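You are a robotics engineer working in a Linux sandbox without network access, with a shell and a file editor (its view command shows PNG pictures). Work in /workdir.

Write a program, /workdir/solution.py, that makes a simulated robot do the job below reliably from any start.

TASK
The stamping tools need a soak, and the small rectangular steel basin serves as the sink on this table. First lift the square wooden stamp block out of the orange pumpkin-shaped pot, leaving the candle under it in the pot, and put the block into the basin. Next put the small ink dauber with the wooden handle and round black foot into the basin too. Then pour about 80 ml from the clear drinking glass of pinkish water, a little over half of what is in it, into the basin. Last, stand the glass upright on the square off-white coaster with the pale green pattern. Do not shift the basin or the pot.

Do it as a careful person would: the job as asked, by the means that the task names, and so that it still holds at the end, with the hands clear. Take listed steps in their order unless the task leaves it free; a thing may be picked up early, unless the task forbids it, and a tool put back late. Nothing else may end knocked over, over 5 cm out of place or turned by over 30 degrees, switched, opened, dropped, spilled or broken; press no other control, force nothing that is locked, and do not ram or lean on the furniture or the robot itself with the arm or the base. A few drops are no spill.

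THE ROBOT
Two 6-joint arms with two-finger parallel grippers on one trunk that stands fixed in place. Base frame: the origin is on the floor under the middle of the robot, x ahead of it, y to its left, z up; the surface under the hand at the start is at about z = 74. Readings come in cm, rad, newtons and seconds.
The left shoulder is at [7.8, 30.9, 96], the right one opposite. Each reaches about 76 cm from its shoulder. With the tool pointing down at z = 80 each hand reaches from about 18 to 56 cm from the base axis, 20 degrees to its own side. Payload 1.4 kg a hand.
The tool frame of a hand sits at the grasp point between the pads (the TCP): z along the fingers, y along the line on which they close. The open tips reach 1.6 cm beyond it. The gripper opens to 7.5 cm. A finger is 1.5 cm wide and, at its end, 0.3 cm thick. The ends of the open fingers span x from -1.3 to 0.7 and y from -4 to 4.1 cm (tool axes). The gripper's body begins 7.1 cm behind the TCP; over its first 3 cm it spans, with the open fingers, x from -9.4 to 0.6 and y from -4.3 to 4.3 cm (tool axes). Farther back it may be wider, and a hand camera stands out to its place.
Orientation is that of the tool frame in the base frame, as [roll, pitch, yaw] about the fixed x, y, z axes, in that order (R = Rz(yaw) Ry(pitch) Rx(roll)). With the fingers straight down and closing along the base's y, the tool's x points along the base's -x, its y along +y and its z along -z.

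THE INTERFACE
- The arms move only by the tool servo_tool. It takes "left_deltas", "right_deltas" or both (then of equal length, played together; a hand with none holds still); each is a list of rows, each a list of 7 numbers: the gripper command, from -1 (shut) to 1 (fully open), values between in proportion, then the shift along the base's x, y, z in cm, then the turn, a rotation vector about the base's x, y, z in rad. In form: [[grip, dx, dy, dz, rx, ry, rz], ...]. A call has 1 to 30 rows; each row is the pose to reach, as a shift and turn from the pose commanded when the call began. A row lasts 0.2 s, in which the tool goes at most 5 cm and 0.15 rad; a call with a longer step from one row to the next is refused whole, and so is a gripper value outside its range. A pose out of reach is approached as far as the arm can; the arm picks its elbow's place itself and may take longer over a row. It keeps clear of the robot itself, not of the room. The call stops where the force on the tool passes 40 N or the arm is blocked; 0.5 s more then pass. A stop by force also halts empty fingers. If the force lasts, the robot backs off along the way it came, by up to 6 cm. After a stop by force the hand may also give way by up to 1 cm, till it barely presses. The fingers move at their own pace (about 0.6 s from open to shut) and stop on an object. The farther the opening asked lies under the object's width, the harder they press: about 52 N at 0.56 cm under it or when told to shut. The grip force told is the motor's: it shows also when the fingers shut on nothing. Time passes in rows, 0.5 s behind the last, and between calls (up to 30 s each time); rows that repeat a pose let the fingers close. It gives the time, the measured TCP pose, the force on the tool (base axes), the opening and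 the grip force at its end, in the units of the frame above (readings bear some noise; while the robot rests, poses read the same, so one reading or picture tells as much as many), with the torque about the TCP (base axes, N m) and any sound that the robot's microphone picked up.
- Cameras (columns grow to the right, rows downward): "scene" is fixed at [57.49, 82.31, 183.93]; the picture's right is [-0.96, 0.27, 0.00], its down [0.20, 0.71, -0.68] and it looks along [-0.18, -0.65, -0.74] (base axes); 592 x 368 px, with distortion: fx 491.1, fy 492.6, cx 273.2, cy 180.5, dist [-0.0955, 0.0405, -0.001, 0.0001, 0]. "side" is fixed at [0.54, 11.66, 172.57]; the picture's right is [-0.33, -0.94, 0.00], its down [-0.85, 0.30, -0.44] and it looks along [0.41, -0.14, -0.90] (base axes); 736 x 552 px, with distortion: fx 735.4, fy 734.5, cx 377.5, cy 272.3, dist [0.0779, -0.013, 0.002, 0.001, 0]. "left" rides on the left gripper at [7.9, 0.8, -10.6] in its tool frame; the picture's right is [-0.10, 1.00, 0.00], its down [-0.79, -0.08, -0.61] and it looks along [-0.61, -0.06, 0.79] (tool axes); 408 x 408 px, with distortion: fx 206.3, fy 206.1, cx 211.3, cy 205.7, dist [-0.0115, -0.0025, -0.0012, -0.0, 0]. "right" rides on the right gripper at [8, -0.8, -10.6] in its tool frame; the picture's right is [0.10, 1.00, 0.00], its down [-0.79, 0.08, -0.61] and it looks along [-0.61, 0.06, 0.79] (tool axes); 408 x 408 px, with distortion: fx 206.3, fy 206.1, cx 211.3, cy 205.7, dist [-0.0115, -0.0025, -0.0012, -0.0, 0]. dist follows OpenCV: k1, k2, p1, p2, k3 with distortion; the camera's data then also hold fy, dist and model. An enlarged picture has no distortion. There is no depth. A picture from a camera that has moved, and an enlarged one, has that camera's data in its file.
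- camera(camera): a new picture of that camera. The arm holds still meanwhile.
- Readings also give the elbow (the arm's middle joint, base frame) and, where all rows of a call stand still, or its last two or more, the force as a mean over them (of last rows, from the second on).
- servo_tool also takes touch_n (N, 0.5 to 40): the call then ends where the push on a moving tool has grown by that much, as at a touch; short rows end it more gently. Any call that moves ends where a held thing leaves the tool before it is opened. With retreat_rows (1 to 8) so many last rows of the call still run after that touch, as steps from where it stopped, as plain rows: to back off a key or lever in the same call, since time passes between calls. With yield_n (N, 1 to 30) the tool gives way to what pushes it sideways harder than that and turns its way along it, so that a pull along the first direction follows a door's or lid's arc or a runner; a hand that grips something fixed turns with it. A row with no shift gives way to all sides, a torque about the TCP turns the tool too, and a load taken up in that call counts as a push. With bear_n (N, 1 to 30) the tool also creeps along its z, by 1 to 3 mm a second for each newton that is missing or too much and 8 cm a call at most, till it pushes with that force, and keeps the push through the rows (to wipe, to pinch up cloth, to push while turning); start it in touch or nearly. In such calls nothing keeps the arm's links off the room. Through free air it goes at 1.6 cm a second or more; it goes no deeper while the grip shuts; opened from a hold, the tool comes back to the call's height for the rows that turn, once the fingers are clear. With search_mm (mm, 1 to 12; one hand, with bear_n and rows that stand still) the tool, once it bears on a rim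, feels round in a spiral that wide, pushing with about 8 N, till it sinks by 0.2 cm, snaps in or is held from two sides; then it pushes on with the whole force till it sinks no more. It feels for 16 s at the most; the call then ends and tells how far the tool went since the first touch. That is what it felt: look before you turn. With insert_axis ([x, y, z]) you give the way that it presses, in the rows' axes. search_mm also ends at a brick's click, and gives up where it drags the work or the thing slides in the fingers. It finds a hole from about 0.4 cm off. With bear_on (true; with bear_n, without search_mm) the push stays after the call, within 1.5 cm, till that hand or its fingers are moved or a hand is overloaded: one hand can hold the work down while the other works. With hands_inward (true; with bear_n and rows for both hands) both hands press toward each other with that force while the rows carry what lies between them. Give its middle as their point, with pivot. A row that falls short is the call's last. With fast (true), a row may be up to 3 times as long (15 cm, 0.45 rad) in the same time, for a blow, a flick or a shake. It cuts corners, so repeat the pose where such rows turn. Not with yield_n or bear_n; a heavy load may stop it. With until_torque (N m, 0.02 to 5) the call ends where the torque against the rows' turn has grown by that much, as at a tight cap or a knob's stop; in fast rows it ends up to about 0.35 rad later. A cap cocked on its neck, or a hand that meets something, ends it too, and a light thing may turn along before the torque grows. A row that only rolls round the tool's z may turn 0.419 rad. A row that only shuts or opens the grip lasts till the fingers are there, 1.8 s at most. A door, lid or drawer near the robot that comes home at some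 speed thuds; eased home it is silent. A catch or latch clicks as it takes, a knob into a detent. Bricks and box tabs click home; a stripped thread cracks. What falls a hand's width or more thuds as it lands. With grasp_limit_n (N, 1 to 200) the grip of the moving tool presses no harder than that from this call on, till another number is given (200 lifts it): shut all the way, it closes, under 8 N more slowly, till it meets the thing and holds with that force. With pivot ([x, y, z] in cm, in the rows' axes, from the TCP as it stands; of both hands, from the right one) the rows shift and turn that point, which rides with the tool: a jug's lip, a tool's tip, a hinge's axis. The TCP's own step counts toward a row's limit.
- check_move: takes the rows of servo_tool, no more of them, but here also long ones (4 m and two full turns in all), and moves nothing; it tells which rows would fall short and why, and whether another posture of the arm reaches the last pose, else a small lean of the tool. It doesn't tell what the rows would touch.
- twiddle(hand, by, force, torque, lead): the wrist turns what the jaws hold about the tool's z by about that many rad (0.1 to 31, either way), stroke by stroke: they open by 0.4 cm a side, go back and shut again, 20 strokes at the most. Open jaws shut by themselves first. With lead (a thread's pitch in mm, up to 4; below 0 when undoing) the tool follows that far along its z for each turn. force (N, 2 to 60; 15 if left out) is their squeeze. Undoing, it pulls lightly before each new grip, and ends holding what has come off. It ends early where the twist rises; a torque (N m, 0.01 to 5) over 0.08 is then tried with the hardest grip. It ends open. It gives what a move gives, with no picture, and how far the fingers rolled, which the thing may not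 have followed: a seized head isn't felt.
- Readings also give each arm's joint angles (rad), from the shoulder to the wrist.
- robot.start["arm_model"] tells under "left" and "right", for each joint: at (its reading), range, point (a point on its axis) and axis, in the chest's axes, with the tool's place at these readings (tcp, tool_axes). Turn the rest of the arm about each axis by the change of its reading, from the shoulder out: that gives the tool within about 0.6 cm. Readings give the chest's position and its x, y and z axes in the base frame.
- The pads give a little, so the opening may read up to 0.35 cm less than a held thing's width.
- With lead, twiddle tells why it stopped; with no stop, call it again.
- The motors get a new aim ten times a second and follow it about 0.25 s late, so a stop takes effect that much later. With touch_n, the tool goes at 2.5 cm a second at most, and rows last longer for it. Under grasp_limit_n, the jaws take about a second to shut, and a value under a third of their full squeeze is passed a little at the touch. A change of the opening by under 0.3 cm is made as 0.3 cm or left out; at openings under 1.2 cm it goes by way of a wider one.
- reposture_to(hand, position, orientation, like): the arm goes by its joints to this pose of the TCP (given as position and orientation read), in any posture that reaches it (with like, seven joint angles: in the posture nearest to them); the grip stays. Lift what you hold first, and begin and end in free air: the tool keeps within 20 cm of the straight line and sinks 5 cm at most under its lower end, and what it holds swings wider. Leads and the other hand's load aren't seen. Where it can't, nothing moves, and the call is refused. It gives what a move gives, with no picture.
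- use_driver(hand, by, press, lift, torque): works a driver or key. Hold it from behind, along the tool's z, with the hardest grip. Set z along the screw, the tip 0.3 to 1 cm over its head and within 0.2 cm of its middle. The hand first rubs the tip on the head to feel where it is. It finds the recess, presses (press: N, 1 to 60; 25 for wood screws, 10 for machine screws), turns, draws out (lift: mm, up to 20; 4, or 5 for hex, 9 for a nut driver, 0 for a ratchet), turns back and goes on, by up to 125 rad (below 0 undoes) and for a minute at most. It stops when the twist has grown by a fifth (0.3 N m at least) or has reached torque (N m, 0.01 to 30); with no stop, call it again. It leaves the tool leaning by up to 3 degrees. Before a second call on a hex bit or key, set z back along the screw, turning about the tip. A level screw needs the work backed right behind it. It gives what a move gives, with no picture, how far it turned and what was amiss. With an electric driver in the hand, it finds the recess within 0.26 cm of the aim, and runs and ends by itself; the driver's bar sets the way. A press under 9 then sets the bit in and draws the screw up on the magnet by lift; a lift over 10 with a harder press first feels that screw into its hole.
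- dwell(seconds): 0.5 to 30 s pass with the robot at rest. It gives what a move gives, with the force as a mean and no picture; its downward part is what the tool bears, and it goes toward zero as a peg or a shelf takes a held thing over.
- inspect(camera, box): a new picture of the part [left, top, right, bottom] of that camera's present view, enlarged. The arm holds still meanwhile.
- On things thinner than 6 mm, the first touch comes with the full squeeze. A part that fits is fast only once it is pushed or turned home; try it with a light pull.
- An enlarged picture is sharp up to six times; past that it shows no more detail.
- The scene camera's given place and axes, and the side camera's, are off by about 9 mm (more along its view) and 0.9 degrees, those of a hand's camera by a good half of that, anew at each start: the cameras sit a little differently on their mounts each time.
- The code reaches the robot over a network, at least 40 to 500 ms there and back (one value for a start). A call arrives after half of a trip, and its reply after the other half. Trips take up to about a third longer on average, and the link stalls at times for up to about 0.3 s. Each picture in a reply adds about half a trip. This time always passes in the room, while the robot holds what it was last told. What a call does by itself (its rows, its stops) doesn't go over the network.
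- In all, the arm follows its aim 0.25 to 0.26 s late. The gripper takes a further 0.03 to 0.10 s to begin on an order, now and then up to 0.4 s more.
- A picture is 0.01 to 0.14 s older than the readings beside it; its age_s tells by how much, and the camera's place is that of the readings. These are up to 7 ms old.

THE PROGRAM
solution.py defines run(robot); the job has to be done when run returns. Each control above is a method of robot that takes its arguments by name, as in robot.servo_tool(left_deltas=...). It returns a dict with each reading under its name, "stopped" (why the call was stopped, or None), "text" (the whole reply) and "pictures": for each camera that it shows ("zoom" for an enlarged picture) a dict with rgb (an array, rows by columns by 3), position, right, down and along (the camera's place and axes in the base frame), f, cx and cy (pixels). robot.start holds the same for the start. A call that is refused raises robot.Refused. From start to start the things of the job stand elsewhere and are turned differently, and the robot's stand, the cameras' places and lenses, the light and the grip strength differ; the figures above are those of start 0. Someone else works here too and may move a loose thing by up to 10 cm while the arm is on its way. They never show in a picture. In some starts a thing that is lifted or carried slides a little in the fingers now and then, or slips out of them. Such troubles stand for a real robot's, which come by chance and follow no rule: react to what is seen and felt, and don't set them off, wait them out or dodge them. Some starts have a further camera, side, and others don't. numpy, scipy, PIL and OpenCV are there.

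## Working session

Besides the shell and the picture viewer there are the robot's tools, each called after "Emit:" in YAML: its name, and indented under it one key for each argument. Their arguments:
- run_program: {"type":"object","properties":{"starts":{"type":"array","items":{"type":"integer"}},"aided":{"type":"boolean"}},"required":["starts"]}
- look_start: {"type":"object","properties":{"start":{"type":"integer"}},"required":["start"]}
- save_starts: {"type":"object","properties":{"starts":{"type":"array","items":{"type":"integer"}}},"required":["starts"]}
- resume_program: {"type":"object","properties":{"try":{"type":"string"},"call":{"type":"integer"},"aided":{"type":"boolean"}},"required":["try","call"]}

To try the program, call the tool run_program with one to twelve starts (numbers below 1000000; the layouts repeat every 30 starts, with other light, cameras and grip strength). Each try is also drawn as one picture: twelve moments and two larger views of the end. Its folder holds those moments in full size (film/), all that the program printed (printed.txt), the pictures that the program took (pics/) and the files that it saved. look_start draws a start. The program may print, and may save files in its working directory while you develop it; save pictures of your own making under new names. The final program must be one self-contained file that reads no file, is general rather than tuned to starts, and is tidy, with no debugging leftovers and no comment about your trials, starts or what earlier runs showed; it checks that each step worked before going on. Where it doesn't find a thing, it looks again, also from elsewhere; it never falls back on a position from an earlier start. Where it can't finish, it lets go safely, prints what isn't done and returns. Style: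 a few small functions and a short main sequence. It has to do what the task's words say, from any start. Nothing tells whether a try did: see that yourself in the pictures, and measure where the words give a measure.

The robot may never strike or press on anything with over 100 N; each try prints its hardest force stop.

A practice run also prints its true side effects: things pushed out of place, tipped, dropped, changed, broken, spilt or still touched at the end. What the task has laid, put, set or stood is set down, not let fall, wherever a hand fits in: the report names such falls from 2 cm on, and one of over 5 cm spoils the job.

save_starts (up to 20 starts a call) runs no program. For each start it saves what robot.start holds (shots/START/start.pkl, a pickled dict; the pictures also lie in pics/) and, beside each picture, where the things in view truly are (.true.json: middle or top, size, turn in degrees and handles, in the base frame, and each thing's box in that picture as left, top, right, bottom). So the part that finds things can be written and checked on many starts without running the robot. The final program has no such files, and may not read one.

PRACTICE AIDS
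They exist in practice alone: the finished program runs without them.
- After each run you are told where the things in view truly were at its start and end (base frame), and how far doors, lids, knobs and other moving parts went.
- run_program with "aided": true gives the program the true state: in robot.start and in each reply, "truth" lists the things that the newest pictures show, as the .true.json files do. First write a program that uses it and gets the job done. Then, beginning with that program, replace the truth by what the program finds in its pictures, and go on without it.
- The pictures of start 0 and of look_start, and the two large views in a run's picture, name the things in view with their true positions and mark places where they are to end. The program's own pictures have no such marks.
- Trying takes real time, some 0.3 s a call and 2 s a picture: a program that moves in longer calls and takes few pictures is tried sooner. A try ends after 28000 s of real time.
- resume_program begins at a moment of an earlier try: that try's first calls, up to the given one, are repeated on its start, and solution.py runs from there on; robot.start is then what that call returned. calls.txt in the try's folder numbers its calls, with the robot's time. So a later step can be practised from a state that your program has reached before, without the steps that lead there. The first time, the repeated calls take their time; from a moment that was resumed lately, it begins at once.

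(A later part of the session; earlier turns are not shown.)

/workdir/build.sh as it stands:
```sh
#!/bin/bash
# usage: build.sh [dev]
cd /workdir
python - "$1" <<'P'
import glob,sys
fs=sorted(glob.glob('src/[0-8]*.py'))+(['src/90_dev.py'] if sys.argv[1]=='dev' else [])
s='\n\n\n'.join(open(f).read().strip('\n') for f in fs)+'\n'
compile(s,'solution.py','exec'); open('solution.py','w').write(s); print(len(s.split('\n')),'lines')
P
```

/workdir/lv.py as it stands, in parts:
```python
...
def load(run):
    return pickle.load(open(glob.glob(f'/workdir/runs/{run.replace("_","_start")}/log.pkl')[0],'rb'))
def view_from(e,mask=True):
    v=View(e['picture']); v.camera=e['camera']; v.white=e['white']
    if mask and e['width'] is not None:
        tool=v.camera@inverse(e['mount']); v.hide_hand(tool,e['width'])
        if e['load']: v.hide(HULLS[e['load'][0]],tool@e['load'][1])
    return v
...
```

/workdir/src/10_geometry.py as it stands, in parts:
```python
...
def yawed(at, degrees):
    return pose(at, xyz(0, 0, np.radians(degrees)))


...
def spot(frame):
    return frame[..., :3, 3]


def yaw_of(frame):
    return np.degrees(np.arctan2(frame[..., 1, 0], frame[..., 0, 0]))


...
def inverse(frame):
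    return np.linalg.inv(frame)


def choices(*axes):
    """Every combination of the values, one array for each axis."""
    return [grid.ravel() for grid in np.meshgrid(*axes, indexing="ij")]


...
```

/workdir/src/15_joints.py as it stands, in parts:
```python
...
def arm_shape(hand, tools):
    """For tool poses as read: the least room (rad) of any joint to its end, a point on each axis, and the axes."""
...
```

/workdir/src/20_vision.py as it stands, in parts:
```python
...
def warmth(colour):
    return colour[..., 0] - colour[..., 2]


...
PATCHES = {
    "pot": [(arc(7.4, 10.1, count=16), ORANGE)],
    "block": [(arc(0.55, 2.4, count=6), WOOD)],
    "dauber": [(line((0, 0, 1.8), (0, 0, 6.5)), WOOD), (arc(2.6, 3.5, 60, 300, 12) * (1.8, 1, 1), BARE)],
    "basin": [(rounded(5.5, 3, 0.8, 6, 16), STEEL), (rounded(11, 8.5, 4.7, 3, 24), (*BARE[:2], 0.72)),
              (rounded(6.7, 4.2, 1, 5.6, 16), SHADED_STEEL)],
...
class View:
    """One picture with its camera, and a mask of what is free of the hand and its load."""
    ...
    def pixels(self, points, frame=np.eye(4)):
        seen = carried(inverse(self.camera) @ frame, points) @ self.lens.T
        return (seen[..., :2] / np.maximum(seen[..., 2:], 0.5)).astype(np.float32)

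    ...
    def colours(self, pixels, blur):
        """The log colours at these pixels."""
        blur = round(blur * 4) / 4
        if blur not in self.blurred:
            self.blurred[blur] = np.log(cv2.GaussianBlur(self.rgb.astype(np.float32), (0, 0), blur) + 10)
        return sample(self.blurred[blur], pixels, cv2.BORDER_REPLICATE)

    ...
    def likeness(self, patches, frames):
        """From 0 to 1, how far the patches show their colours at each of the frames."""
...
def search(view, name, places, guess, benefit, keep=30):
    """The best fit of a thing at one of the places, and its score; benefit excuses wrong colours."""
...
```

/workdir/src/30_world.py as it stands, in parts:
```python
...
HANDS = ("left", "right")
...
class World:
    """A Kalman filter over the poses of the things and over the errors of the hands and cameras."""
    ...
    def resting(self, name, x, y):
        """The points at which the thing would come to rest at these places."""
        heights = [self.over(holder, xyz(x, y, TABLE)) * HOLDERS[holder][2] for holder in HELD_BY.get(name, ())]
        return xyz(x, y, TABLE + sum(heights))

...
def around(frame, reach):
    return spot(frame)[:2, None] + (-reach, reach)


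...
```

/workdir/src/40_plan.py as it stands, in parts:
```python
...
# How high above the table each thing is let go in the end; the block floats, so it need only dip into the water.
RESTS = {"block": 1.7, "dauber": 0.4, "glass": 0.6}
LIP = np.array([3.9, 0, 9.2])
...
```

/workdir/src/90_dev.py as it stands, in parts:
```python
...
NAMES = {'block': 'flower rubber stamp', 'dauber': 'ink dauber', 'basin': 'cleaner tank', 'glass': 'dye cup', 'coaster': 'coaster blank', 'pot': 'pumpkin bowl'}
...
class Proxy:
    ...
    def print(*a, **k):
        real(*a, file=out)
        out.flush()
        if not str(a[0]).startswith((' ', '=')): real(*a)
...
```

```bash
cd /workdir && sed -i 's/^RESTS = {"block": 1.7,/RESTS = {"block": 1.9,/' src/40_plan.py && cat runs/02[0-7]_*/log.txt | grep 'Z basin' | awk '{print $5}' | sort -n | awk '{a[NR]=$1} END{for(i=1;i<=25;i++) printf "%s ",a[i]; print "n",NR,"med",a[int(NR/2)]}'; grep 'Z basin' runs/02[0-7]_*/log.txt | awk '$6<0.52' | cut -c6-140; sed -n 1,313p src/20_vision.py
```

```text
0.44 0.44 0.50 0.54 0.54 0.54 0.57 0.57 0.57 0.58 0.58 0.58 0.59 0.59 0.59 0.59 0.59 0.60 0.60 0.60 0.60 0.60 0.60 0.61 0.61 n 227 med 0.72
023_start54/log.txt:     139 r Z basin   0.50 ( 57.9  -3.7  74.1 y -18 t  1) true( 58.1  -3.8  74.0 y -18 t  0)
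025_start149/log.txt:     128 r Z basin   0.44 ( 56.6   2.9  74.3 y-141 t  1) 
027_start313/log.txt:     8 r Z basin   0.44 ( 50.5  -5.6  74.0 y -78 t  1) true( 55.8  -4.8  74.0 y 104 t  0)
# ---------------------------------------------------------------- seeing
# A thing is found by laying its outline over a picture and scoring the contrast along it. Each test
# gets the log colours just inside, on and just outside the outline.

def soft(value, scale):
    """The value squeezed to between -1 and 1."""
    return value / (np.abs(value) + scale)


def warmth(colour):
    return colour[..., 0] - colour[..., 2]


def pinkness(colour):
    return colour[..., 0] + colour[..., 2] - 2 * colour[..., 1]


def any_edge(inside, on, outside):
    return soft(np.maximum(np.abs(inside - outside).max(-1) - 0.08, 0), 0.3)


def dark_line(inside, on, outside):
    return soft(np.maximum((np.minimum(inside, outside) - on).mean(-1), -0.03), 0.15)


def any_line(inside, on, outside):
    ridge, step = np.abs((2 * on - inside - outside).mean(-1)), np.abs((inside - outside).mean(-1))
    return soft(np.maximum(ridge - 0.5 * step - 0.04, 0), 0.12)


def edge_or_line(inside, on, outside):
    return np.maximum(any_edge(inside, on, outside), any_line(inside, on, outside))


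def dark_inside(inside, on, outside):
    return soft((outside - inside).mean(-1), 0.5)


def dark_foot(inside, on, outside):
    return soft((outside - on).mean(-1), 0.2)


def steel_inside(inside, on, outside):
    return soft((outside - inside).mean(-1), 0.25) * (warmth(inside) < 0.6)


def steel_outside(inside, on, outside):
    return steel_inside(outside, on, inside)


def wood_inside(inside, on, outside):
    return soft(np.abs(warmth(outside) - 0.55) - np.abs(warmth(inside) - 0.55), 0.25)


def cream_inside(inside, on, outside):
    return soft(warmth(inside) - warmth(outside), 0.04) * (np.abs(inside - outside).max(-1) < 0.45)


def pink_inside(inside, on, outside):
    return soft(pinkness(inside - outside), 0.06) * (np.abs(warmth(inside - outside)) < 0.3)


ALL, NEAR, FAR = 0, 1, -1


class Outline:
    """Anticlockwise curves on a thing, each with its test and the side of the thing on which it counts."""

    def __init__(self, detail, *parts):
        curves = [curve for _, _, group in parts for curve in group]
        counts = [sum(map(len, group)) for _, _, group in parts]
        self.detail, self.tests, self.ends = detail, [part[0] for part in parts], np.cumsum(counts)[:-1]
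        self.side = np.repeat([part[1] for part in parts], counts)
        self.points = np.concatenate(curves)
        self.along = unit(np.concatenate([np.gradient(curve, axis=0) for curve in curves]))
        self.middle = xyz(0, 0, self.points[:, 2].mean())


def mirrored(*curves):
    return [*curves] + [curve[::-1] * (1, -1, 1) for curve in curves]


def flower(z):
    """The print on the block's top."""
    angle = np.linspace(0, 2 * np.pi, 40, endpoint=False)
    radius = 1.08 + 0.57 * np.abs(np.cos(2.5 * angle)) ** 0.85
    return xyz(radius * np.cos(angle), radius * np.sin(angle), z)


OPEN_FINGERS = Outline(0.1, (dark_inside, ALL, mirrored(
    line((0.6, 4.55, -1.0), (0.6, 4.09, 1.2)), line((0.6, 4.03, 1.5), (0.6, 3.89, 1.5), 3),
    line((0.4, 3.85, 1.4), (-1.1, 3.85, 1.3), 5), line((-1.5, 3.85, 1.0), (-3.4, 3.85, -1.0)))))
TABLE_EDGE = Outline(0.6, (steel_outside, ALL, [line((0, 20, 0), (0, -35, 0), 40)]))
# A thing's frame lies in the middle of its foot; round things face the camera with their x.
OUTLINES = {
    "pot": Outline(0.45, (dark_inside, ALL, [arc(6.2, 11.4)])),
    "block": Outline(
        0.14, (any_edge, FAR, [rounded(1.97, 1.97, 0.25, 2.3, 56)]), (dark_line, ALL, [flower(2.4)]),
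        (dark_line, NEAR, sides(1.9, 1.9, 0.3, 0.15))),
    "dauber": Outline(
        0.15, (wood_inside, ALL, mirrored(line((0, 0.85, 3.4), (0, 1.19, 5.8)), arc(1.67, 1.3, 85, 125, 4),
                                          line((0, 1.12, 6.1), (0, 0.67, 6.9), 3), arc(0.62, 7, 125, 172, 3))),
        (any_edge, ALL, [arc(1.68, 0.65, -65, 65, 9)]), (dark_inside, ALL, [arc(1.68, 0, -65, 65, 9)])),
    "basin": Outline(
        0.17, (any_line, NEAR, [rounded(7.38, 4.88, 1.2, 6)]), (steel_inside, FAR, [rounded(7.33, 4.83, 1.2, 6)]),
        (dark_foot, NEAR, [rounded(7.5, 5, 1.3, 0.1, 32)]), (steel_outside, FAR, [rounded(7.2, 4.7, 1.1, 2.2, 16)])),
    "glass": Outline(
        0.16, (dark_line, ALL, [arc(3.85, 9.1, 0, 354, 60)]), (pink_inside, ALL, [arc(3.4, 1.1, -70, 70, 20)])),
    "coaster": Outline(0.2, (cream_inside, ALL, sides(4.76, 4.76, 0.4, 0.5))),
}
# Colours as ranges of brightness, warmth and pinkness against the table's (natural logs), and the
# share of a patch that should show them.
BARE = ((-0.45, -0.05, -0.04), (0.15, 0.04, 0.04), 0.55)
STEEL = ((-1.9, -0.24, -0.06), (0.25, 0.08, 0.07), 0.8)
SHADED_STEEL = ((-1.9, -0.25, -0.07), (-0.12, 0.25, 0.07), 0.55)
ORANGE = ((-1.6, 1.0, -2.5), (0.4, 3.5, 0), 0.8)
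WOOD = ((-1.3, 0.3, -0.3), (0.2, 0.95, 0.02), 0.8)
PINK = ((-1.0, -0.06, 0.03), (-0.02, 0.3, 0.3), 0.6)
CREAM = ((-0.15, 0.035, -0.05), (0.35, 0.17, 0.035), 0.8)
# The colours on each thing and round it.
PATCHES = {
    "pot": [(arc(7.4, 10.1, count=16), ORANGE)],
    "block": [(arc(0.55, 2.4, count=6), WOOD)],
    "dauber": [(line((0, 0, 1.8), (0, 0, 6.5)), WOOD), (arc(2.6, 3.5, 60, 300, 12) * (1.8, 1, 1), BARE)],
    "basin": [(rounded(5.5, 3, 0.8, 6, 16), STEEL), (rounded(11, 8.5, 4.7, 3, 24), (*BARE[:2], 0.72)),
              (rounded(6.7, 4.2, 1, 5.6, 16), SHADED_STEEL)],
    "glass": [(np.concatenate([arc(3.4, z, -55, 55, 6) for z in (1.5, 2.1)]), PINK)],
    "coaster": [(rounded(3.9, 3.9, 0.4, 0.6, 16), CREAM), (rounded(5.9, 5.9, 1, 0, 16), BARE)],
}
# Points that enclose each thing.
HULLS = {
    "pot": np.concatenate([arc(9.2, 5, count=12), arc(7, 11.6, count=12)]),
    "block": np.concatenate([side for z in (0, 2.4) for side in sides(2, 2, 0, z, 3)]),
    "dauber": np.concatenate([arc(r, z, 0, 330, 12) for r, z in ((1.7, 0), (1.7, 1.3), (1.15, 6), (0.6, 7))]),
    "basin": np.concatenate([rounded(7.5, 5, 1.2, z, 24) for z in (0, 6)]),
    "glass": np.concatenate([arc(3.5 + 0.05 * z, z, 0, 340, 18) for z in (0, 3, 6, 9.2)]),
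    "coaster": rounded(4.8, 4.8, 0.1, 0.6, 24),
}
# The turn after which an outline repeats, and the spacing of the places at which it is sought.
SYMMETRY = {"block": 360, "basin": 180, "coaster": 90}
GRAIN = {"pot": 1.0, "block": 0.35, "dauber": 0.5, "basin": 0.9, "glass": 0.5, "coaster": 1.0}
FINGER = np.array([(0.7, 0, 1.6), (0.7, 0.3, 1.6), (-1.1, 0, 1.5), (0.7, 0.9, -1), (-3.4, 0, -1),
                   (-9.4, 0, -4), (0.7, 0, -7), (0.7, 2.5, -7), (0.7, 2.4, -5)])


def sample(image, pixels, border=cv2.BORDER_CONSTANT):
    flat = pixels.reshape(-1, pixels.shape[-2], 2).astype(np.float32)
    found = cv2.remap(image, flat, None, cv2.INTER_LINEAR, borderMode=border)
    return found.reshape(pixels.shape[:-1] + image.shape[2:])


def in_batches(rate, items, size=150):
    return np.concatenate([rate(items[k:k + size]) for k in range(0, len(items), size)])


class View:
    """One picture with its camera, and a mask of what is free of the hand and its load."""

    def __init__(self, picture):
        self.lens = np.array([[picture["f"], 0, picture["cx"]],
                              [0, picture.get("fy", picture["f"]), picture["cy"]], [0, 0, 1]])
        self.rgb = np.ascontiguousarray(picture["rgb"])
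        if picture.get("dist") is not None:
            self.rgb = cv2.undistort(self.rgb, self.lens, np.asarray(picture["dist"], float))
        self.camera = pose(picture["position"])
        self.camera[:3, :3] = np.column_stack([picture["right"], picture["down"], picture["along"]])
        self.free = np.ones(self.rgb.shape[:2], np.float32)
        self.blurred = {}
        self.white = self.eye = self.read = self.mount = None

    def pixels(self, points, frame=np.eye(4)):
        seen = carried(inverse(self.camera) @ frame, points) @ self.lens.T
        return (seen[..., :2] / np.maximum(seen[..., 2:], 0.5)).astype(np.float32)

    def scale(self, point):
        """Pixels to the centimetre at that point."""
        return self.lens[0, 0] / np.linalg.norm(point - spot(self.camera))

    def hide(self, points, frame):
        hull = cv2.convexHull(np.round(self.pixels(points, frame)).astype(np.int32))
        cv2.fillConvexPoly(self.free, hull, 0)
        cv2.polylines(self.free, [hull], True, 0, round(self.lens[0, 0] / 40))

    def without(self, points, frame):
        view = copy(self)
        view.free = self.free.copy()
        view.hide(points, frame)
        return view

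    def hide_hand(self, tool, width):
        for side in (1, -1):
            self.hide((FINGER + (0, width / 2, 0)) * (1, side, 1), tool)
        self.hide(xyz(*choices([-9.4, 0.6], [-9, 9], [-5.5, -10])), tool)

    def colours(self, pixels, blur):
        """The log colours at these pixels."""
        blur = round(blur * 4) / 4
        if blur not in self.blurred:
            self.blurred[blur] = np.log(cv2.GaussianBlur(self.rgb.astype(np.float32), (0, 0), blur) + 10)
        return sample(self.blurred[blur], pixels, cv2.BORDER_REPLICATE)

    def shows(self, points, frames):
        """The share of the points that is in view at each of the frames."""
        return sample(self.free, self.pixels(points, frames)).mean(-1)

    def overlooks(self, name, frame, share):
        """Whether that share of a thing is in view there, and from above."""
        outline = OUTLINES[name]
        sight = unit(spot(inverse(frame) @ self.camera) - outline.middle)
        return self.shows(outline.points, frame) > share and sight[2] > 0.4

    def table_colour(self, otherwise):
        pixels = self.pixels(xyz(*choices(np.arange(33, 64), np.arange(-46, 36), TABLE)))
        found = self.colours(pixels, 1)[sample(self.free, pixels) > 0.5]
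        found = found[np.abs(warmth(found)) < 0.4]
        if len(found) < 30:
            return otherwise
        return np.median(found[found[:, 1] > np.percentile(found[:, 1], 85) - 0.35], 0)

    def likeness(self, patches, frames):
        """From 0 to 1, how far the patches show their colours at each of the frames."""
        result = 1.0
        for points, (low, high, share) in patches:
            pixels = self.pixels(points, frames)
            colour, free = self.colours(pixels, 1) - self.white, sample(self.free, pixels)
            tone = xyz(colour[..., 1], warmth(colour), pinkness(colour))
            hits = (((tone > low) & (tone < high)).all(-1) * free).sum(-1)
            result = result * np.minimum(hits / np.maximum(free.sum(-1), 0.5 * len(points)) / share, 1)
        return result

    def trace(self, outline, frames):
        """The outline's pixels at each of the frames, their outward directions, and how far each counts."""
        on = self.pixels(outline.points, frames)
        out = unit((self.pixels(outline.points + 0.1 * outline.along, frames) - on)[..., ::-1] * np.float32([-1, 1]))
        sight = unit(spot(inverse(frames) @ self.camera)[:, None] - outline.points)
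        faces = (sight * np.cross(outline.along, UP)).sum(-1) - 0.12
        return on, out, np.where(outline.side == ALL, 1, np.clip(0.5 + 10 * outline.side * faces, 0, 1))

    def contrast(self, outline, on, out, reach, offsets):
        """The tests' results across the outline; offsets and reach are in pixels."""
        across = on[..., None, :] + np.float32(offsets)[:, None] * out[..., None, :]
        lead = round(reach / (offsets[1] - offsets[0]))
        parts = np.split(self.colours(across, 0.45 * reach), outline.ends, 1)
        found = [test(part[..., :-2 * lead, :], part[..., lead:-lead, :], part[..., 2 * lead:, :])
                 for test, part in zip(outline.tests, parts)]
        return np.concatenate(found, 1) * sample(self.free, across[..., lead:-lead, :])

    def score(self, outline, frames, reach):
        """How well the outline lies on the picture at each of the frames, up to 1."""
        on, out, weight = self.trace(outline, frames)
        found = ndimage.uniform_filter1d(self.contrast(outline, on, out, reach, [-reach, 0, reach])[..., 0], 3)
        shown = np.maximum((weight * sample(self.free, on)).sum(-1), 0.75 * weight.sum(-1))
        return (weight * found * (2 - found)).sum(-1) / shown


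def refine(view, outline, frames, shift, turn=(2, 2, 5), rounds=16):
    """Draws each of the frames to the nearest edges that pass the tests; gives the frames and their scores."""
    sight = spot(inverse(frames) @ view.camera) - outline.middle
    scale = view.lens[0, 0] / np.median(np.linalg.norm(sight, axis=1))
    reach = max(1.4, outline.detail * scale)
    stretch = shift * np.eye(3) + 0.02 * sight[:, :, None] * unit(sight)[:, None]

    def moved(steps):
        shifts = np.einsum("...ij,...j->...i", stretch, steps[..., :3])
        return frames @ pose(outline.middle + shifts, steps[..., 3:] * np.radians(turn)) @ pose(-outline.middle)

    steps = np.zeros((len(frames), 6))
    for spread in np.geomspace(max(shift * scale, reach), 0.6 * reach, rounds):
        on, out, weight = view.trace(outline, moved(steps))
        count = int(5 * spread / reach) + 3
        offsets = np.arange(-count, count + 1) * reach / 2
        nearness = np.exp(-(offsets[2:-2] / spread) ** 2 / 2)
        pull = np.maximum(view.contrast(outline, on, out, reach, offsets), 0) ** 3 * nearness
        miss = pull @ offsets[2:-2] / (pull.sum(-1) + 1e-9)
        weight = weight * soft(pull.sum(-1), 0.02) / (spread ** 2 + miss ** 2)
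        slope = ((view.pixels(outline.points, moved(steps + 0.1 * np.eye(6)[:, None])) - on) * out).sum(-1) / 0.1
        normal = np.einsum("ibp,bp,jbp->bij", slope, weight, slope) + np.eye(6)
        wanted = np.einsum("ibp,bp->bi", slope, weight * miss) - steps
        steps += 1.3 * np.linalg.solve(normal, wanted[..., None])[..., 0]
    return moved(steps), view.score(outline, moved(steps), reach) - 0.002 * (steps ** 2).sum(1)


def facing(view, at):
    """Upright frames whose x points to the camera."""
    towards = spot(view.camera) - at
    return yawed(at, np.degrees(np.arctan2(towards[..., 1], towards[..., 0])))


def search(view, name, places, guess, benefit, keep=30):
    """The best fit of a thing at one of the places, and its score; benefit excuses wrong colours."""
    grain, outline = GRAIN[name], OUTLINES[name]
    index, yaw = choices(np.arange(len(places)), yaw_of(guess) + np.arange(0, SYMMETRY.get(name, 1), 10))

    def placed(picks):
        return yawed(places[index[picks]], yaw[picks]) if name in SYMMETRY else facing(view, places[index[picks]])

    def colour(frames):
        return benefit + (1 - benefit) * view.likeness(PATCHES[name], frames)

    alike = in_batches(lambda picks: colour(placed(picks)), np.arange(len(index)), 2000)
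    likely = np.argsort(-alike)[:min(12000, max(keep, np.sum(alike > 0.4)))]
    frames, at, turn = placed(likely), places[index[likely]], yaw[likely]
    reach = max(1.5, 0.75 * grain * view.scale(at.mean(0)))
    scores, starts = alike[likely] * in_batches(lambda some: view.score(outline, some, reach), frames), []
    for _ in range(keep):
        starts.append(np.argmax(scores))
        near = np.linalg.norm(at - at[starts[-1]], axis=1) < 1.2 * grain
        scores[near & (np.abs(turn - turn[starts[-1]]) < 15)] = -1
    frames, scores = refine(view, outline, frames[starts], 0.7 * grain)
    scores *= colour(frames)
    return frames[np.argmax(scores)], scores.max()
```

```bash
cd /workdir && awk '/^  39 t54/{p=1} /^  47 t70/{p=0} p' runs/027_start313/log.txt | cut -c1-175; sed -n 40,47p runs/027_start313/calls.txt; cat lv.py; python lv.py v/a.png 027_313:45,54
```

```text
  39 t54 l  8 ( 52.8   4.4  91.6 h -10 p 30) -> ( 52.3   4.6  91.1 h -10 p 30) d[-0.46  0.16 -0.55] w3.91 F[-9.  4. -3.] fix[ 0.5 -0.6  1.3 -1.4 -4.5 -1.2] 
     41 held block ( 52.7   4.6  88.7 y -99 t  1) true( 51.3   4.1  88.5 y  -9 t  1)
     41 l   basin   0.58 ( 56.7  -4.4  74.3 y -76 t  0) true( 55.8  -4.8  74.0 y 104 t  0)
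     41 l   basin   0.57 ( 56.7  -4.4  74.3 y 105 t  1) true( 55.8  -4.8  74.0 y 104 t  0)
     42 l Z basin   0.78 ( 56.9  -4.5  74.2 y -77 t  0) true( 55.8  -4.8  74.0 y 104 t  0)
        take basin chi 3.3 miss [-0.14  0.21 -0.2 ]
  43 t61 l 20 ( 54.9  -1.8  84.7 h -10 p 30) -> ( 54.9  -1.7  84.2 h -10 p 29) d[-0.02  0.09 -0.47] w3.91 F[-7.  4.  0.] fix[ 0.4 -0.6  1.2 -1.3 -4.8 -1.1] 
     45 held block ( 54.9  -1.5  80.5 y-100 t  2) true( 56.9  -4.5  87.2 y  -9 t 10)
     45 l   basin   0.33 ( 57.3  -5.4  73.4 y -96 t  3) true( 55.8  -4.8  74.0 y 104 t  0)
verify failed basin
  46 t69 l 24 ( 53.0   4.6  91.7 h -10 p 30) -> ( 53.6   4.2  93.4 h -10 p 32) d[ 0.58 -0.39  1.78] w3.90 F[-11.   6.  -3.] fix[ 0.5 -0.5  1.3 -1.  -4.9 -1. ] 
40 54.8 s dwell
41 54.9 s camera
42 56.2 s inspect
43 61.3 s servo_tool
44 62.6 s dwell
45 62.6 s camera
46 69.0 s servo_tool
47 69.8 s servo_tool
# usage: lv.py out run:n,n,n run:n ... : sheet of logged pictures with the fits drawn
from dev import *
def load(run):
    return pickle.load(open(glob.glob(f'/workdir/runs/{run.replace("_","_start")}/log.pkl')[0],'rb'))
def view_from(e,mask=True):
    v=View(e['picture']); v.camera=e['camera']; v.white=e['white']
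    if mask and e['width'] is not None:
        tool=v.camera@inverse(e['mount']); v.hide_hand(tool,e['width'])
        if e['load']: v.hide(HULLS[e['load'][0]],tool@e['load'][1])
    return v
if __name__=='__main__':
  ims=[]
  for a in sys.argv[2:]:
    r,ns=a.split(':'); ns=ns.split(',')
    for e in load(r):
        if ns==['all'] or str(e['n']) in ns:
            v=view_from(e); im=v.rgb[...,::-1].copy()
            for name,f,s,cam in e['found']:
                v.camera=cam
                if s>0.15: draw(v,OUTLINES[name],f,im,(0,0,255) if s>SIGHTING[name][0] else (255,0,0))
            if e['load']:
                v.camera=e['camera']; draw(v,OUTLINES[e['load'][0]],v.camera@inverse(e['mount'])@e['load'][1],im,(0,255,0))
            ims.append((f"{r}:{e['n']} {e['eye'][0]} {e['step']}",im))
  c=min(len(ims),3 if len(ims)<10 else 4); sheet(ims,c,sys.argv[1],*([408,408] if c<4 else [340,340]))
```

View /workdir/v/a.png

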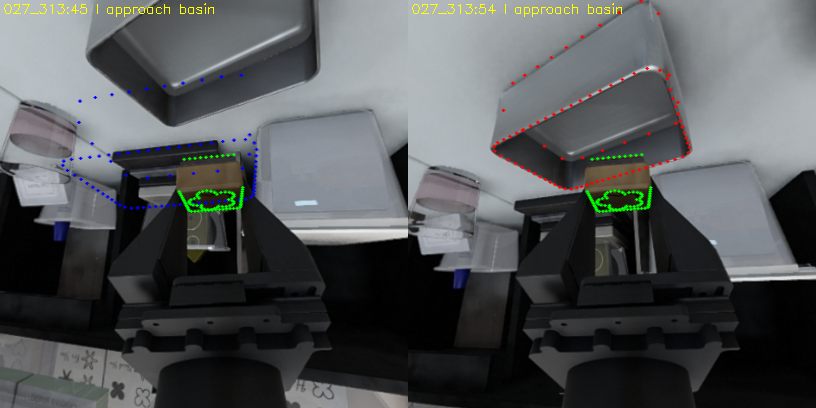

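```bash
cd /workdir && cat > solution.py <<'E'
import numpy as np
def run(robot):
    def show(tag,o):
        t=[t for t in o.get('truth',[]) if 'stamp' in t['name'] and 'flower' in t['name']]
        print(tag, o.get('clock'), o.get('left_position'), np.round(np.degrees(o.get('left_joint angles',0)),1), t and t[0]['centre'], [p.get('age_s') for p in o.get('pictures',{}).values()])
    show('s',robot.start)
    show('d',robot.dwell(seconds=0.8))
    for k in range(8):
        show('c',robot.camera(camera='left'))
    for k in range(4):
        show('d',robot.dwell(seconds=0.5))
E
```

```text
(no output)
```

Emit:
resume_program:
  try: "027_start313"
  call: 43
  aided: true

```text
start 313: the program ran to its end; ended at 67 s after 13 calls; force stops 0; side effects: stamp is still touched; picture: runs/032_start313/film.png
truly, at the start (base frame, cm): flower rubber stamp middle [47.0, 20.0, 82.7], turned 0.0 degrees; cleaner tank middle [55.8, -4.8, 77.0], turned 104.0 degrees; ink dauber middle [45.4, 7.5, 77.5], turned -93.0 degrees; dye cup middle [63.9, -31.3, 78.6], turned -62.0 degrees; coaster blank middle [38.2, -22.5, 74.3], turned 42.0 degrees; pumpkin bowl middle [47.0, 20.0, 79.8], turned 0.0 degrees; pillar candle middle [47.0, 20.0, 78.0], turned 0.0 degrees; folder wallet middle [68.8, -1.2, 116.7], turned -90.0 degrees
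truly, at the end (base frame, cm): flower rubber stamp middle [52.7, -1.4, 81.2], turned -9.0 degrees; cleaner tank middle [55.8, -4.8, 77.0], turned 104.0 degrees; ink dauber middle [45.4, 7.5, 77.5], turned -93.0 degrees; dye cup middle [63.9, -31.3, 78.6], turned -62.0 degrees; coaster blank middle [38.2, -22.5, 74.3], turned 42.0 degrees; note block middle [72.8, 7.0, 81.1], turned -90.0 degrees; pumpkin bowl middle [47.0, 20.0, 79.8], turned 0.0 degrees; pillar candle middle [47.0, 20.0, 78.0], turned 0.0 degrees; ribbon spool middle [78.0, 6.5, 76.0], turned -90.0 degrees; paper pad middle [49.9, 18.9, 60.2], turned -90.0 degrees; left paper tower top drawer middle [50.8, 19.3, 60.2], slid to 0.0 (shut 0.0, open 27.0); paper pad middle [49.9, -25.4, 61.6], turned -90.0 degrees; right paper tower top drawer middle [50.7, -25.3, 61.2], slid to 0.0 (shut 0.0, open 27.0); ribbon box middle [85.8, 6.5, 82.2], turned -90.0 degrees; ribbon box lid middle [85.8, 6.5, 90.1], turned -90.0 degrees; ribbon spool middle [86.5, 6.5, 75.2], turned -90.0 degrees
truly, parts that move: left paper tower top drawer slides from 0 (shut) to 270 (open) mm: 0 at the start, 0 to 0 on the way, 0 at the end; left paper tower fifth drawer slides from 0 (shut) to 270 (open) mm: 0 at the start, 0 to 0 on the way, 0 at the end; right paper tower top drawer slides from 0 (shut) to 270 (open) mm: 0 at the start, 0 to 0 on the way, 0 at the end; right paper tower sixth drawer slides from 0 (shut) to 270 (open) mm: 0 at the start, 0 to 0 on the way, 0 at the end
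s 61.3 [54.52, -1.13, 83.01] [ 34.1  74.1   0.   21.5  62.4 101.   23.1] [55.8, -3.7, 86.2] []
d 62.6 [54.22, -0.89, 81.68] [ 34.1  76.8   0.   18.8  64.  101.   23.1] [56.8, -4.5, 88.9] []
c None None 0.0 [56.9, -4.5, 88.9] [0.037]
c None None 0.0 [56.9, -4.5, 88.8] [0.027]
c None None 0.0 [56.9, -4.5, 88.6] [0.031]
c None None 0.0 [56.7, -4.4, 88.3] [0.045]
c None None 0.0 [56.6, -4.3, 88.0] [0.048]
c None None 0.0 [56.5, -4.2, 87.8] [0.018]
c None None 0.0 [56.4, -4.1, 87.5] [0.032]
c None None 0.0 [56.2, -4.0, 87.2] [0.036]
d 64.2 [54.56, -1.12, 81.95] [ 34.1  76.5   0.   18.9  63.2 101.   23.1] [54.2, -2.5, 83.5] []
d 65.3 [54.48, -1.03, 81.74] [ 34.1  76.5   0.   19.3  63.1 101.   23.1] [52.7, -1.4, 81.2] []
d 66.3 [54.49, -1.03, 81.75] [ 34.1  76.5   0.   19.4  63.1 101.   23.1] [52.7, -1.4, 81.2] []
d 67.4 [54.49, -1.02, 81.75] [ 34.1  76.5   0.   19.4  63.1 101.   23.1] [52.7, -1.4, 81.2] []
```

```bash
cd /workdir && ./build.sh >/dev/null; cat > i4.py <<'E'
from lv import *
def stretch(hand,t):
    _,p,_=arm_shape(hand,t); return np.linalg.norm(p[3]-p[1])
rows=[]
for d in sorted(glob.glob('runs/01[5-9]_*')+glob.glob('runs/02[0-7]_*')):
    try: L=pickle.load(open(d+'/log.pkl','rb'))
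    except: continue
    for e in L:
        if e['eye'] in HANDS and e['picture']['f']<210:
            v=View(e['picture']); read=v.camera@inverse(e['told']); s=stretch(e['eye'],read)
            err=None
            if e['load'] and e['truth'].get(NAMES[e['load'][0]]):
                t=e['truth'][NAMES[e['load'][0]]]; f=e['camera']@inverse(e['mount'])@e['load'][1]
                err=np.r_[t['centre'][:2],t['foot_top_z'][0]]-spot(f)
            rows.append((s,d[5:],e['n'],e['step'],err))
rows.sort(key=lambda r:-r[0])
print(len(rows))
for r in rows[:45]: print('%.1f'%r[0],*r[1:4],None if r[4] is None else r[4].round(1))
E
python i4.py
```

```text
1761
51.6 018_start35 125 water_held  [ 0.  -2.6 -0.6]
51.6 018_start35 141 water_held  [-0.  -2.5 -1.5]
51.6 027_start313 45 approach basin [ 1.9 -3.   6.6]
51.5 024_start119 177 water_held  None
51.5 024_start119 160 water_held  None
51.3 027_start313 54 approach basin [-1.8  0.1 -0.1]
51.2 015_start19 18 approach block None
51.1 017_start27 82 approach dauber None
51.1 015_start19 16 approach block None
50.8 020_start43 37 approach basin [-0.3 -2.   2.1]
50.8 020_start43 32 approach basin [-0.3 -1.7  1.8]
50.8 025_start142 146 water_held  None
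50.8 020_start49 17 approach block None
50.8 015_start16 131 water_held  [-0.   0.1 -1. ]
50.8 015_start22 21 approach block None
50.7 024_start117 155 water_held  None
50.7 015_start16 145 water_held  [-0.   0.1 -0.5]
50.7 025_start142 162 water_held  None
50.7 020_start49 16 approach block None
50.7 027_start317 154 water_held  [ 0.7 -0.7 -0.8]
50.5 024_start117 141 water_held  None
50.5 019_start33 42 approach basin [-0.5 -0.9 -0.5]
50.5 017_start26 17 approach block None
50.5 017_start26 19 approach block None
50.5 027_start317 139 water_held  [ 0.4 -0.6 -0.5]
50.5 017_start27 87 approach dauber None
50.4 025_start149 180 water_held  None
50.4 025_start149 165 water_held  None
50.4 015_start22 89 approach glass None
50.4 020_start44 35 approach basin [ 0.6  0.4 -0.2]
50.3 020_start49 20 approach block None
50.3 025_start139 25 approach block None
50.3 020_start49 138 water_held  [-0.2 -1.  -0.9]
50.1 023_start52 45 approach basin [-1.5 -0.3 -0.4]
49.9 024_start118 39 approach basin None
49.9 020_start43 55 approach dauber None
49.9 020_start49 125 water_held  [-0.2 -0.9 -0.8]
49.9 023_start54 52 approach basin [-0.4  0.1 -0.2]
49.9 024_start119 130 close_on glass None
49.8 018_start35 112 water_held  [ 0.5 -2.  -2. ]
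49.8 018_start35 110 approach basin [ 0.6 -2.  -2. ]
49.7 023_start52 155 water_held  [-0.3 -0.4 -0.2]
49.7 023_start50 39 approach basin [-1.6  0.1 -0.6]
49.7 015_start21 31 approach basin [-0.5 -0.7 -1.1]
49.7 023_start52 26 approach block None
```

```bash
cd /workdir && cat runs/018_start35/printed.txt | cut -c1-200 | head -30; grep -n -E '^(INJECT|SHIFT) =' runs/018_start35/solution.py; awk '/^  60 t|^     60 /{p=1} /^  7[5-9] t/{p=0} p' runs/018_start35/log.txt | grep -v take | sed 's/fix\[.*//' | cut -c1-150 | head -50
```

```text
SHIFT block approach (2, -9, 25)
Setback: the block is not where it was
SHIFT basin approach (-6, -7, 20)
Setback: the basin is not where it was
SHIFT dauber verify (4, 8, 0)
MOVED cleaner tank 62 [50.  -5.7 77. ] [50.  -3.3 77. ]
MOVED ink dauber 62 [ 44.9 -15.6  77.5] [ 50.9 -10.7  75.5]
MOVED cleaner tank 63 [50.  -3.3 77. ] [50.  -1.2 77. ]
MOVED cleaner tank 66 [50.  -1.2 77. ] [50.6 -0.1 77. ]
Setback: the fingers missed the dauber
SHIFT glass approach (-6, -8, 0)
Setback: the glass is not where it was
Setback: the basin is not where it was
water 133 (1.07)
tilt 64.0 -> 64.6
water 66 (1.17)
tilt 67.5 -> 67.3
water 55 (1.14)
SHIFT coaster verify (6, 7, 20)
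Done, with 78 ml poured.
end clock 277 cpu 68 widths [3.91, 0.55, 0.5, 0.42, 0.36]
1249:INJECT = {}
1372:SHIFT = {}
     60 l   dauber  0.15 ( 51.9  -9.5  74.8 y 171 t  1) true( 44.9 -15.6  74.0 y -95 t  0)
== close_on dauber cpu 31
  61 t97 l  2 ( 44.4 -16.7  84.0 h -50 p 35) -> ( 44.4 -16.7  84.0 h -50 p 35) d[-0.01 -0.01  0.01] w4.80 F[-5.  6. -0.] 
MOVED cleaner tank 62 [50.  -5.7 77. ] [50.  -3.3 77. ]
MOVED ink dauber 62 [ 44.9 -15.6  77.5] [ 50.9 -10.7  75.5]
  62 t100 l 11 ( 48.6  -8.5  81.6 h -50 p 35) -> ( 48.8 -10.5  82.0 h -52 p 38) d[ 0.21 -2.06  0.42] w4.79 F[ 4. -5.  0.] 
MOVED cleaner tank 63 [50.  -3.3 77. ] [50.  -1.2 77. ]
  63 t101 l  3 ( 48.6  -8.5  81.6 h -50 p 35) -> ( 49.2  -8.5  81.9 h -50 p 36) d[ 0.56 -0.04  0.3 ] w4.80 F[ 7. -8.  0.] 
  64 t102 l  3 ( 48.6  -8.5  79.8 h -50 p 35) -> ( 49.3  -8.6  81.5 h -50 p 37) d[ 0.71 -0.19  1.7 ] w4.79 F[-1.  0.  5.] 
  65 t104 l  2 ( 49.3  -8.6  81.5 h -50 p 37) -> ( 49.1  -7.9  81.0 h -49 p 35) d[-0.22  0.7  -0.46] w0.00 F[-2.  0.  5.] 
MOVED cleaner tank 66 [50.  -1.2 77. ] [50.6 -0.1 77. ]
  66 t105 l  2 ( 49.1  -7.9  81.0 h -49 p 35) -> ( 48.8  -8.3  81.0 h -50 p 36) d[-0.29 -0.36  0.  ] w4.82 F[-2. -1.  4.] 
  67 t107 l  3 ( 48.6  -8.5  83.8 h -50 p 35) -> ( 47.9  -7.4  81.2 h -49 p 32) d[-0.77  1.08 -2.59] w4.84 F[-5.  2. -1.] 
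  68 t108 l  3 ( 48.6  -8.5  83.8 h -50 p 35) -> ( 48.1  -7.5  82.6 h -49 p 32) d[-0.51  0.95 -1.16] w4.84 F[-1. -1. -3.] 
  69 t109 l  2 ( 48.6  -8.5  83.8 h -50 p 35) -> ( 48.7  -8.2  83.8 h -50 p 35) d[ 0.05  0.24 -0.03] w4.84 F[ 1. -1. -1.] 
Setback: the fingers missed the dauber
  70 t112 l 10 ( 42.2  -9.8  88.3 h -50 p 35) -> ( 42.3 -10.0  89.9 h -50 p 36) d[ 0.19 -0.27  1.63] w4.84 F[-3.  4. -0.] 
  71 t113 l  1 ( 42.2  -9.8  88.3 h -50 p 35) -> ( 42.3 -10.1  88.7 h -50 p 35) d[ 0.18 -0.32  0.43] w4.84 F[ 1. -1.  3.] 
  72 t114 l  2 ( 42.3 -10.1  88.7 h -50 p 35) -> ( 42.3 -10.1  88.6 h -50 p 35) d[-0.01  0.02 -0.11] w7.50 F[-1.  1.  1.] 
  73 t116 l  6 ( 45.4   0.3  93.1 h -50 p 35) -> ( 45.6   0.3  92.2 h -50 p 35) d[ 0.25 -0.02 -0.94] w7.50 F[ 4. -3.  0.] 
     74 l   dauber  0.48 ( 47.6  -9.9  73.2 y 116 t  1) true( 50.9 -10.7  72.7 y -45 t 96)
     74 l   basin   0.25 ( 52.2  -4.3  72.6 y  42 t  2) true( 50.0   0.9  74.0 y  14 t  0)
     74 l   basin   0.60 ( 50.5  -0.3  73.9 y  13 t  1) true( 50.0   0.9  74.0 y  14 t  0)
     75 l Z basin   0.64 ( 50.6  -0.4  73.9 y  13 t  1) true( 50.0   0.9  74.0 y  14 t  0)
     74 l   block   0.16 ( 47.8  -9.0  74.0 y  31 t  1) true( 47.2  -0.7  74.8 y -17 t  3)
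     74 l   block   0.44 ( 47.7  -2.1  74.6 y -18 t  3) true( 47.2  -0.7  74.8 y -17 t  3)
     76 l Z block   0.54 ( 47.7  -2.0  74.7 y -18 t  3) true( 47.2  -0.7  74.8 y -17 t  3)
     wood 0.090
== pour  cpu 36
== pick_up glass cpu 36
```

```bash
cd /workdir && cat runs/02[0-7]_*/log.txt | grep -E '^ +[0-9]+ [lrs]   basin' | awk '{print int($4*20)/20}' | sort -n | uniq -c | tr '\n' ' '; echo; for n in pot dauber coaster glass block; do echo -n "$n: "; cat runs/02[0-7]_*/log.txt | grep "Z $n" | awk '{print $5}' | sort -n | awk '{a[NR]=$1} END{for(i=1;i<=22;i++) printf "%s ",a[i]; print "n",NR,"med",a[int(NR/2)]}'; done; python lv.py v/a.png 027_313:5,8 025_149:128; sed -n 1,32p runs/027_start313/log.txt | grep -v take | cut -c1-120
```

```text
      5 0.15       6 0.2       7 0.25      16 0.3      19 0.35      19 0.4      26 0.45      41 0.5      77 0.55      79 0.6      97 0.65      84 0.7      88 0.75      27 0.8       6 0.85 
pot: 0.55 0.65 0.67 0.74 0.75 0.75 0.78 0.81 0.81 0.81 0.82 0.83 0.83 0.83 0.83 0.83 0.84 0.84 0.84 0.84 0.84 0.84 n 51 med 0.85
dauber: 0.56 0.62 0.72 0.75 0.76 0.76 0.76 0.77 0.78 0.79 0.80 0.80 0.80 0.80 0.80 0.80 0.81 0.81 0.81 0.81 0.82 0.82 n 76 med 0.88
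coaster: 0.78 0.79 0.80 0.80 0.80 0.81 0.81 0.82 0.82 0.83 0.83 0.83 0.83 0.83 0.83 0.83 0.84 0.84 0.84 0.84 0.85 0.85 n 76 med 0.86
glass: 0.20 0.26 0.33 0.34 0.41 0.41 0.42 0.42 0.43 0.43 0.44 0.46 0.46 0.47 0.47 0.48 0.48 0.49 0.49 0.50 0.50 0.50 n 117 med 0.65
block: 0.45 0.46 0.51 0.51 0.51 0.52 0.53 0.53 0.53 0.54 0.54 0.54 0.54 0.54 0.54 0.54 0.55 0.55 0.55 0.55 0.55 0.55 n 213 med 0.70
  1 t2 l  6 ( 24.0  40.0 104.0 h  10 p 10) -> ( 24.3  40.0 103.9 h  10 p 10) d[ 0.27  0.03 -0.07] w7.50 F[2. 1. 1.] fix[
  2 t5 r 11 ( 31.0 -12.0 105.0 h   8 p 18) -> ( 31.0 -12.2 105.1 h   8 p 18) d[-0.04 -0.16  0.06] w7.50 F[-3. -5. -6.] f
== survey pot basin dauber glass coaster cpu 1
     6 r   pot     0.89 ( 47.6  22.1  75.4 y-127 t  2) true( 47.0  20.0  74.0 y   0 t  0)
     7 r Z pot     0.88 ( 47.5  22.0  75.7 y-127 t  2) true( 47.0  20.0  74.0 y   0 t  0)
     6 r   basin   0.24 ( 49.0  -6.0  73.8 y 103 t  2) true( 55.8  -4.8  74.0 y 104 t  0)
     8 r Z basin   0.44 ( 50.5  -5.6  74.0 y -78 t  1) true( 55.8  -4.8  74.0 y 104 t  0)
     6 r   dauber  0.24 ( 44.6   8.1  74.1 y-137 t  1) true( 45.4   7.5  74.0 y -93 t  0)
     6 r   glass   0.51 ( 60.9 -29.7  74.7 y 160 t  1) true( 63.9 -31.3  74.0 y -62 t  0)
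     9 r Z glass   0.76 ( 62.9 -30.4  73.4 y 159 t  1) true( 63.9 -31.3  74.0 y -62 t  0)
     6 r   coaster 0.79 ( 37.8 -22.1  73.3 y  41 t  1) true( 38.2 -22.5  74.0 y  42 t  0)
     10 r Z coaster 0.82 ( 37.7 -22.0  73.5 y  41 t  0) true( 38.2 -22.5  74.0 y  42 t  0)
  11 t13 r 12 ( 24.0 -40.0 104.0 h -10 p 10) -> ( 23.9 -40.0 104.0 h -10 p 10) d[-0.13  0.03 -0.02] w7.50 F[-0.  2. -3.]
  12 t16 l 12 ( 32.0  14.0 106.0 h -12 p 20) -> ( 31.2  14.0 105.9 h -12 p 19) d[-0.76  0.02 -0.06] w7.50 F[-3.  4. -2.]
     14 l   pot     0.71 ( 44.9  21.8  72.0 y-172 t  2) true( 47.0  20.0  74.0 y   0 t  0)
     14 l   coaster 0.75 ( 37.8 -20.9  72.6 y 131 t  1) true( 38.2 -22.5  74.0 y  42 t  0)
     14 l   dauber  0.83 ( 44.5   7.7  73.6 y 159 t  1) true( 45.4   7.5  74.0 y -93 t  0)
     15 l Z dauber  0.89 ( 44.6   7.7  73.7 y 159 t  2) true( 45.4   7.5  74.0 y -93 t  0)
     17 l   pot     0.74 ( 46.6  20.3  73.3 y-173 t  1) true( 47.0  20.0  74.0 y   0 t  0)
     17 l   basin   0.56 ( 55.2  -4.7  72.7 y 103 t  2) true( 55.8  -4.8  74.0 y 104 t  0)
     17 l   glass   0.30 ( 63.3 -31.1  73.0 y 131 t  2) true( 63.9 -31.3  74.0 y -62 t  0)
     17 l   coaster 0.76 ( 37.6 -22.4  73.9 y 131 t  1) true( 38.2 -22.5  74.0 y  42 t  0)
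     17 l   dauber  0.83 ( 44.7   7.7  73.6 y 159 t  1) true( 45.4   7.5  74.0 y -93 t  0)
     17 l   block   0.45 ( 46.8  20.2  81.1 y  -0 t  1) true( 47.0  20.0  81.5 y   0 t  0)
     17 l   block   0.45 ( 46.8  20.3  81.1 y  -1 t  1) true( 47.0  20.0  81.5 y   0 t  0)
     18 l Z block   0.85 ( 47.7  20.4  80.0 y   0 t  2) true( 47.0  20.0  81.5 y   0 t  0)
```

View /workdir/v/a.png

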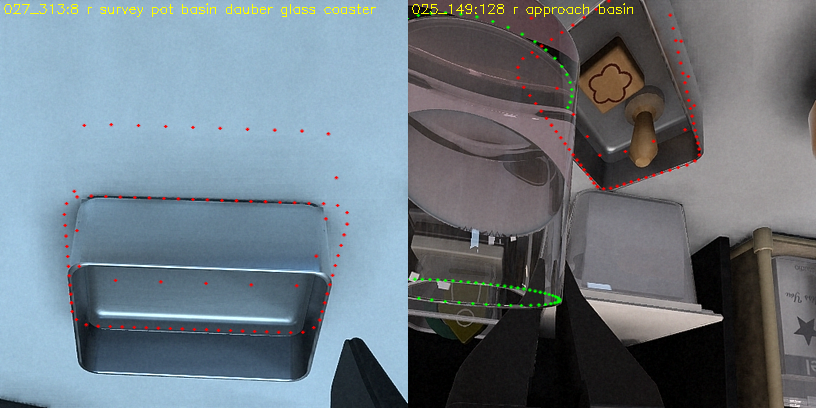

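```bash
cd /workdir && cat > i5.py <<'E'
from lv import *
L=load('027_313')
for n in (6,8):
    e=[e for e in L if e['n']==n][0]; v=view_from(e); W=World(); W.edge=33.3
    f=[x for x in e['found'] if x[0]=='basin'][0]; v.camera=f[3]
    start=yawed((49,-6,74),103)
    for reach in (2.5,5.4,8):
        area=around(start,reach); t0=time.time()
        places=W.resting('basin',*choices(*(np.arange(a,b+0.1,0.9) for a,b in area)))
        fr,s=search(v,'basin',places,start,0); print(n,reach,spot(fr).round(1),round(yaw_of(fr)),round(s,2),[round(float(v.likeness([p],fr)),2) for p in PATCHES['basin']],round(time.time()-t0,1))
    fr,s=search(v,'basin',W.resting('basin',*choices(np.arange(54,58,0.9),np.arange(-6,-2,0.9))),start,0.99); print(' true',spot(fr).round(1),round(s,2),[round(float(v.likeness([p],fr)),2) for p in PATCHES['basin']])
E
python i5.py
```

```text
6 2.5 [49.  -5.9 73.8] 103 0.24 [1.0, 0.93, 1.0] 0.2
6 5.4 [49.1 -5.9 73.7] 104 0.22 [1.0, 0.93, 0.91] 0.3
6 8 [49.1 -5.9 73.7] 104 0.22 [1.0, 0.93, 0.91] 0.3
 true [55.3 -4.3 73.3] 0.8 [0.55, 0.57, 0.34]
8 2.5 [51.  -5.6 72.2] 104 0.42 [1.0, 1.0, 1.0] 0.2
8 5.4 [55.4 -4.2 73.5] 104 0.84 [1.0, 1.0, 1.0] 0.4
8 8 [55.4 -4.2 73.5] 104 0.83 [1.0, 1.0, 1.0] 0.5
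 true [55.4 -4.2 73.5] 0.83 [1.0, 1.0, 1.0]
```

```bash
cd /workdir && cat > i6.py <<'E'
from lv import *
L=load('027_313'); e=[e for e in L if e['n']==6][0]; v=view_from(e); f=[x for x in e['found'] if x[0]=='basin'][0]; v.camera=f[3]
fr=yawed((55.3,-4.3,73.3),104); im=v.rgb[...,::-1].copy(); im[v.free<0.5]//=2
for pts,_ in PATCHES['basin']:
    px=v.pixels(pts,fr); c=v.colours(px,1)-v.white
    print(np.round(c[:,1],2)); print(np.round(warmth(c),2))
    for p in px: cv2.circle(im,tuple(int(x) for x in p),1,(0,0,255),-1)
print(v.white,np.exp(v.white)); cv2.imwrite('v/a.png',cv2.resize(im,None,fx=1.5,fy=1.5))
E
python i6.py
```

```text
[-0.67 -0.56 -0.48 -0.49 -0.5  -0.53 -0.55 -0.81 -0.92 -0.76 -0.72 -0.74 -0.74 -0.79 -1.02 -0.53]
[-0.09 -0.1  -0.1  -0.1  -0.09 -0.1  -0.08 -0.1  -0.21 -0.21 -0.21 -0.22 -0.22 -0.21 -0.19 -0.04]
[ 0.02 -0.01 -0.01 -0.1  -0.13 -0.13 -0.1  -0.02  0.01  0.04  0.04  0.04  0.03  0.02 -0.4  -0.26 -0.32 -0.27 -0.34 -0.49  0.03 -1.37  0.02 -0.  ]
[ 0.02 -0.01 -0.01 -0.07 -0.08 -0.07 -0.07 -0.02  0.01  0.04  0.03  0.03  0.03  0.02 -0.05 -0.04 -0.1  -0.08 -0.12 -0.13  0.04 -0.22  0.02  0.  ]
[-1.07 -0.21 -0.24 -0.25 -0.3  -0.36 -0.94 -1.2  -1.17 -0.69 -0.66 -0.66 -0.68 -0.81 -1.53 -1.19]
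[-0.12 -0.07  0.01 -0.06  0.05 -0.05 -0.1  -0.11 -0.18 -0.21 -0.22 -0.23 -0.21 -0.2  -0.15 -0.09]
[5.35 5.53 5.58] [209.66 252.67 264.06]
```

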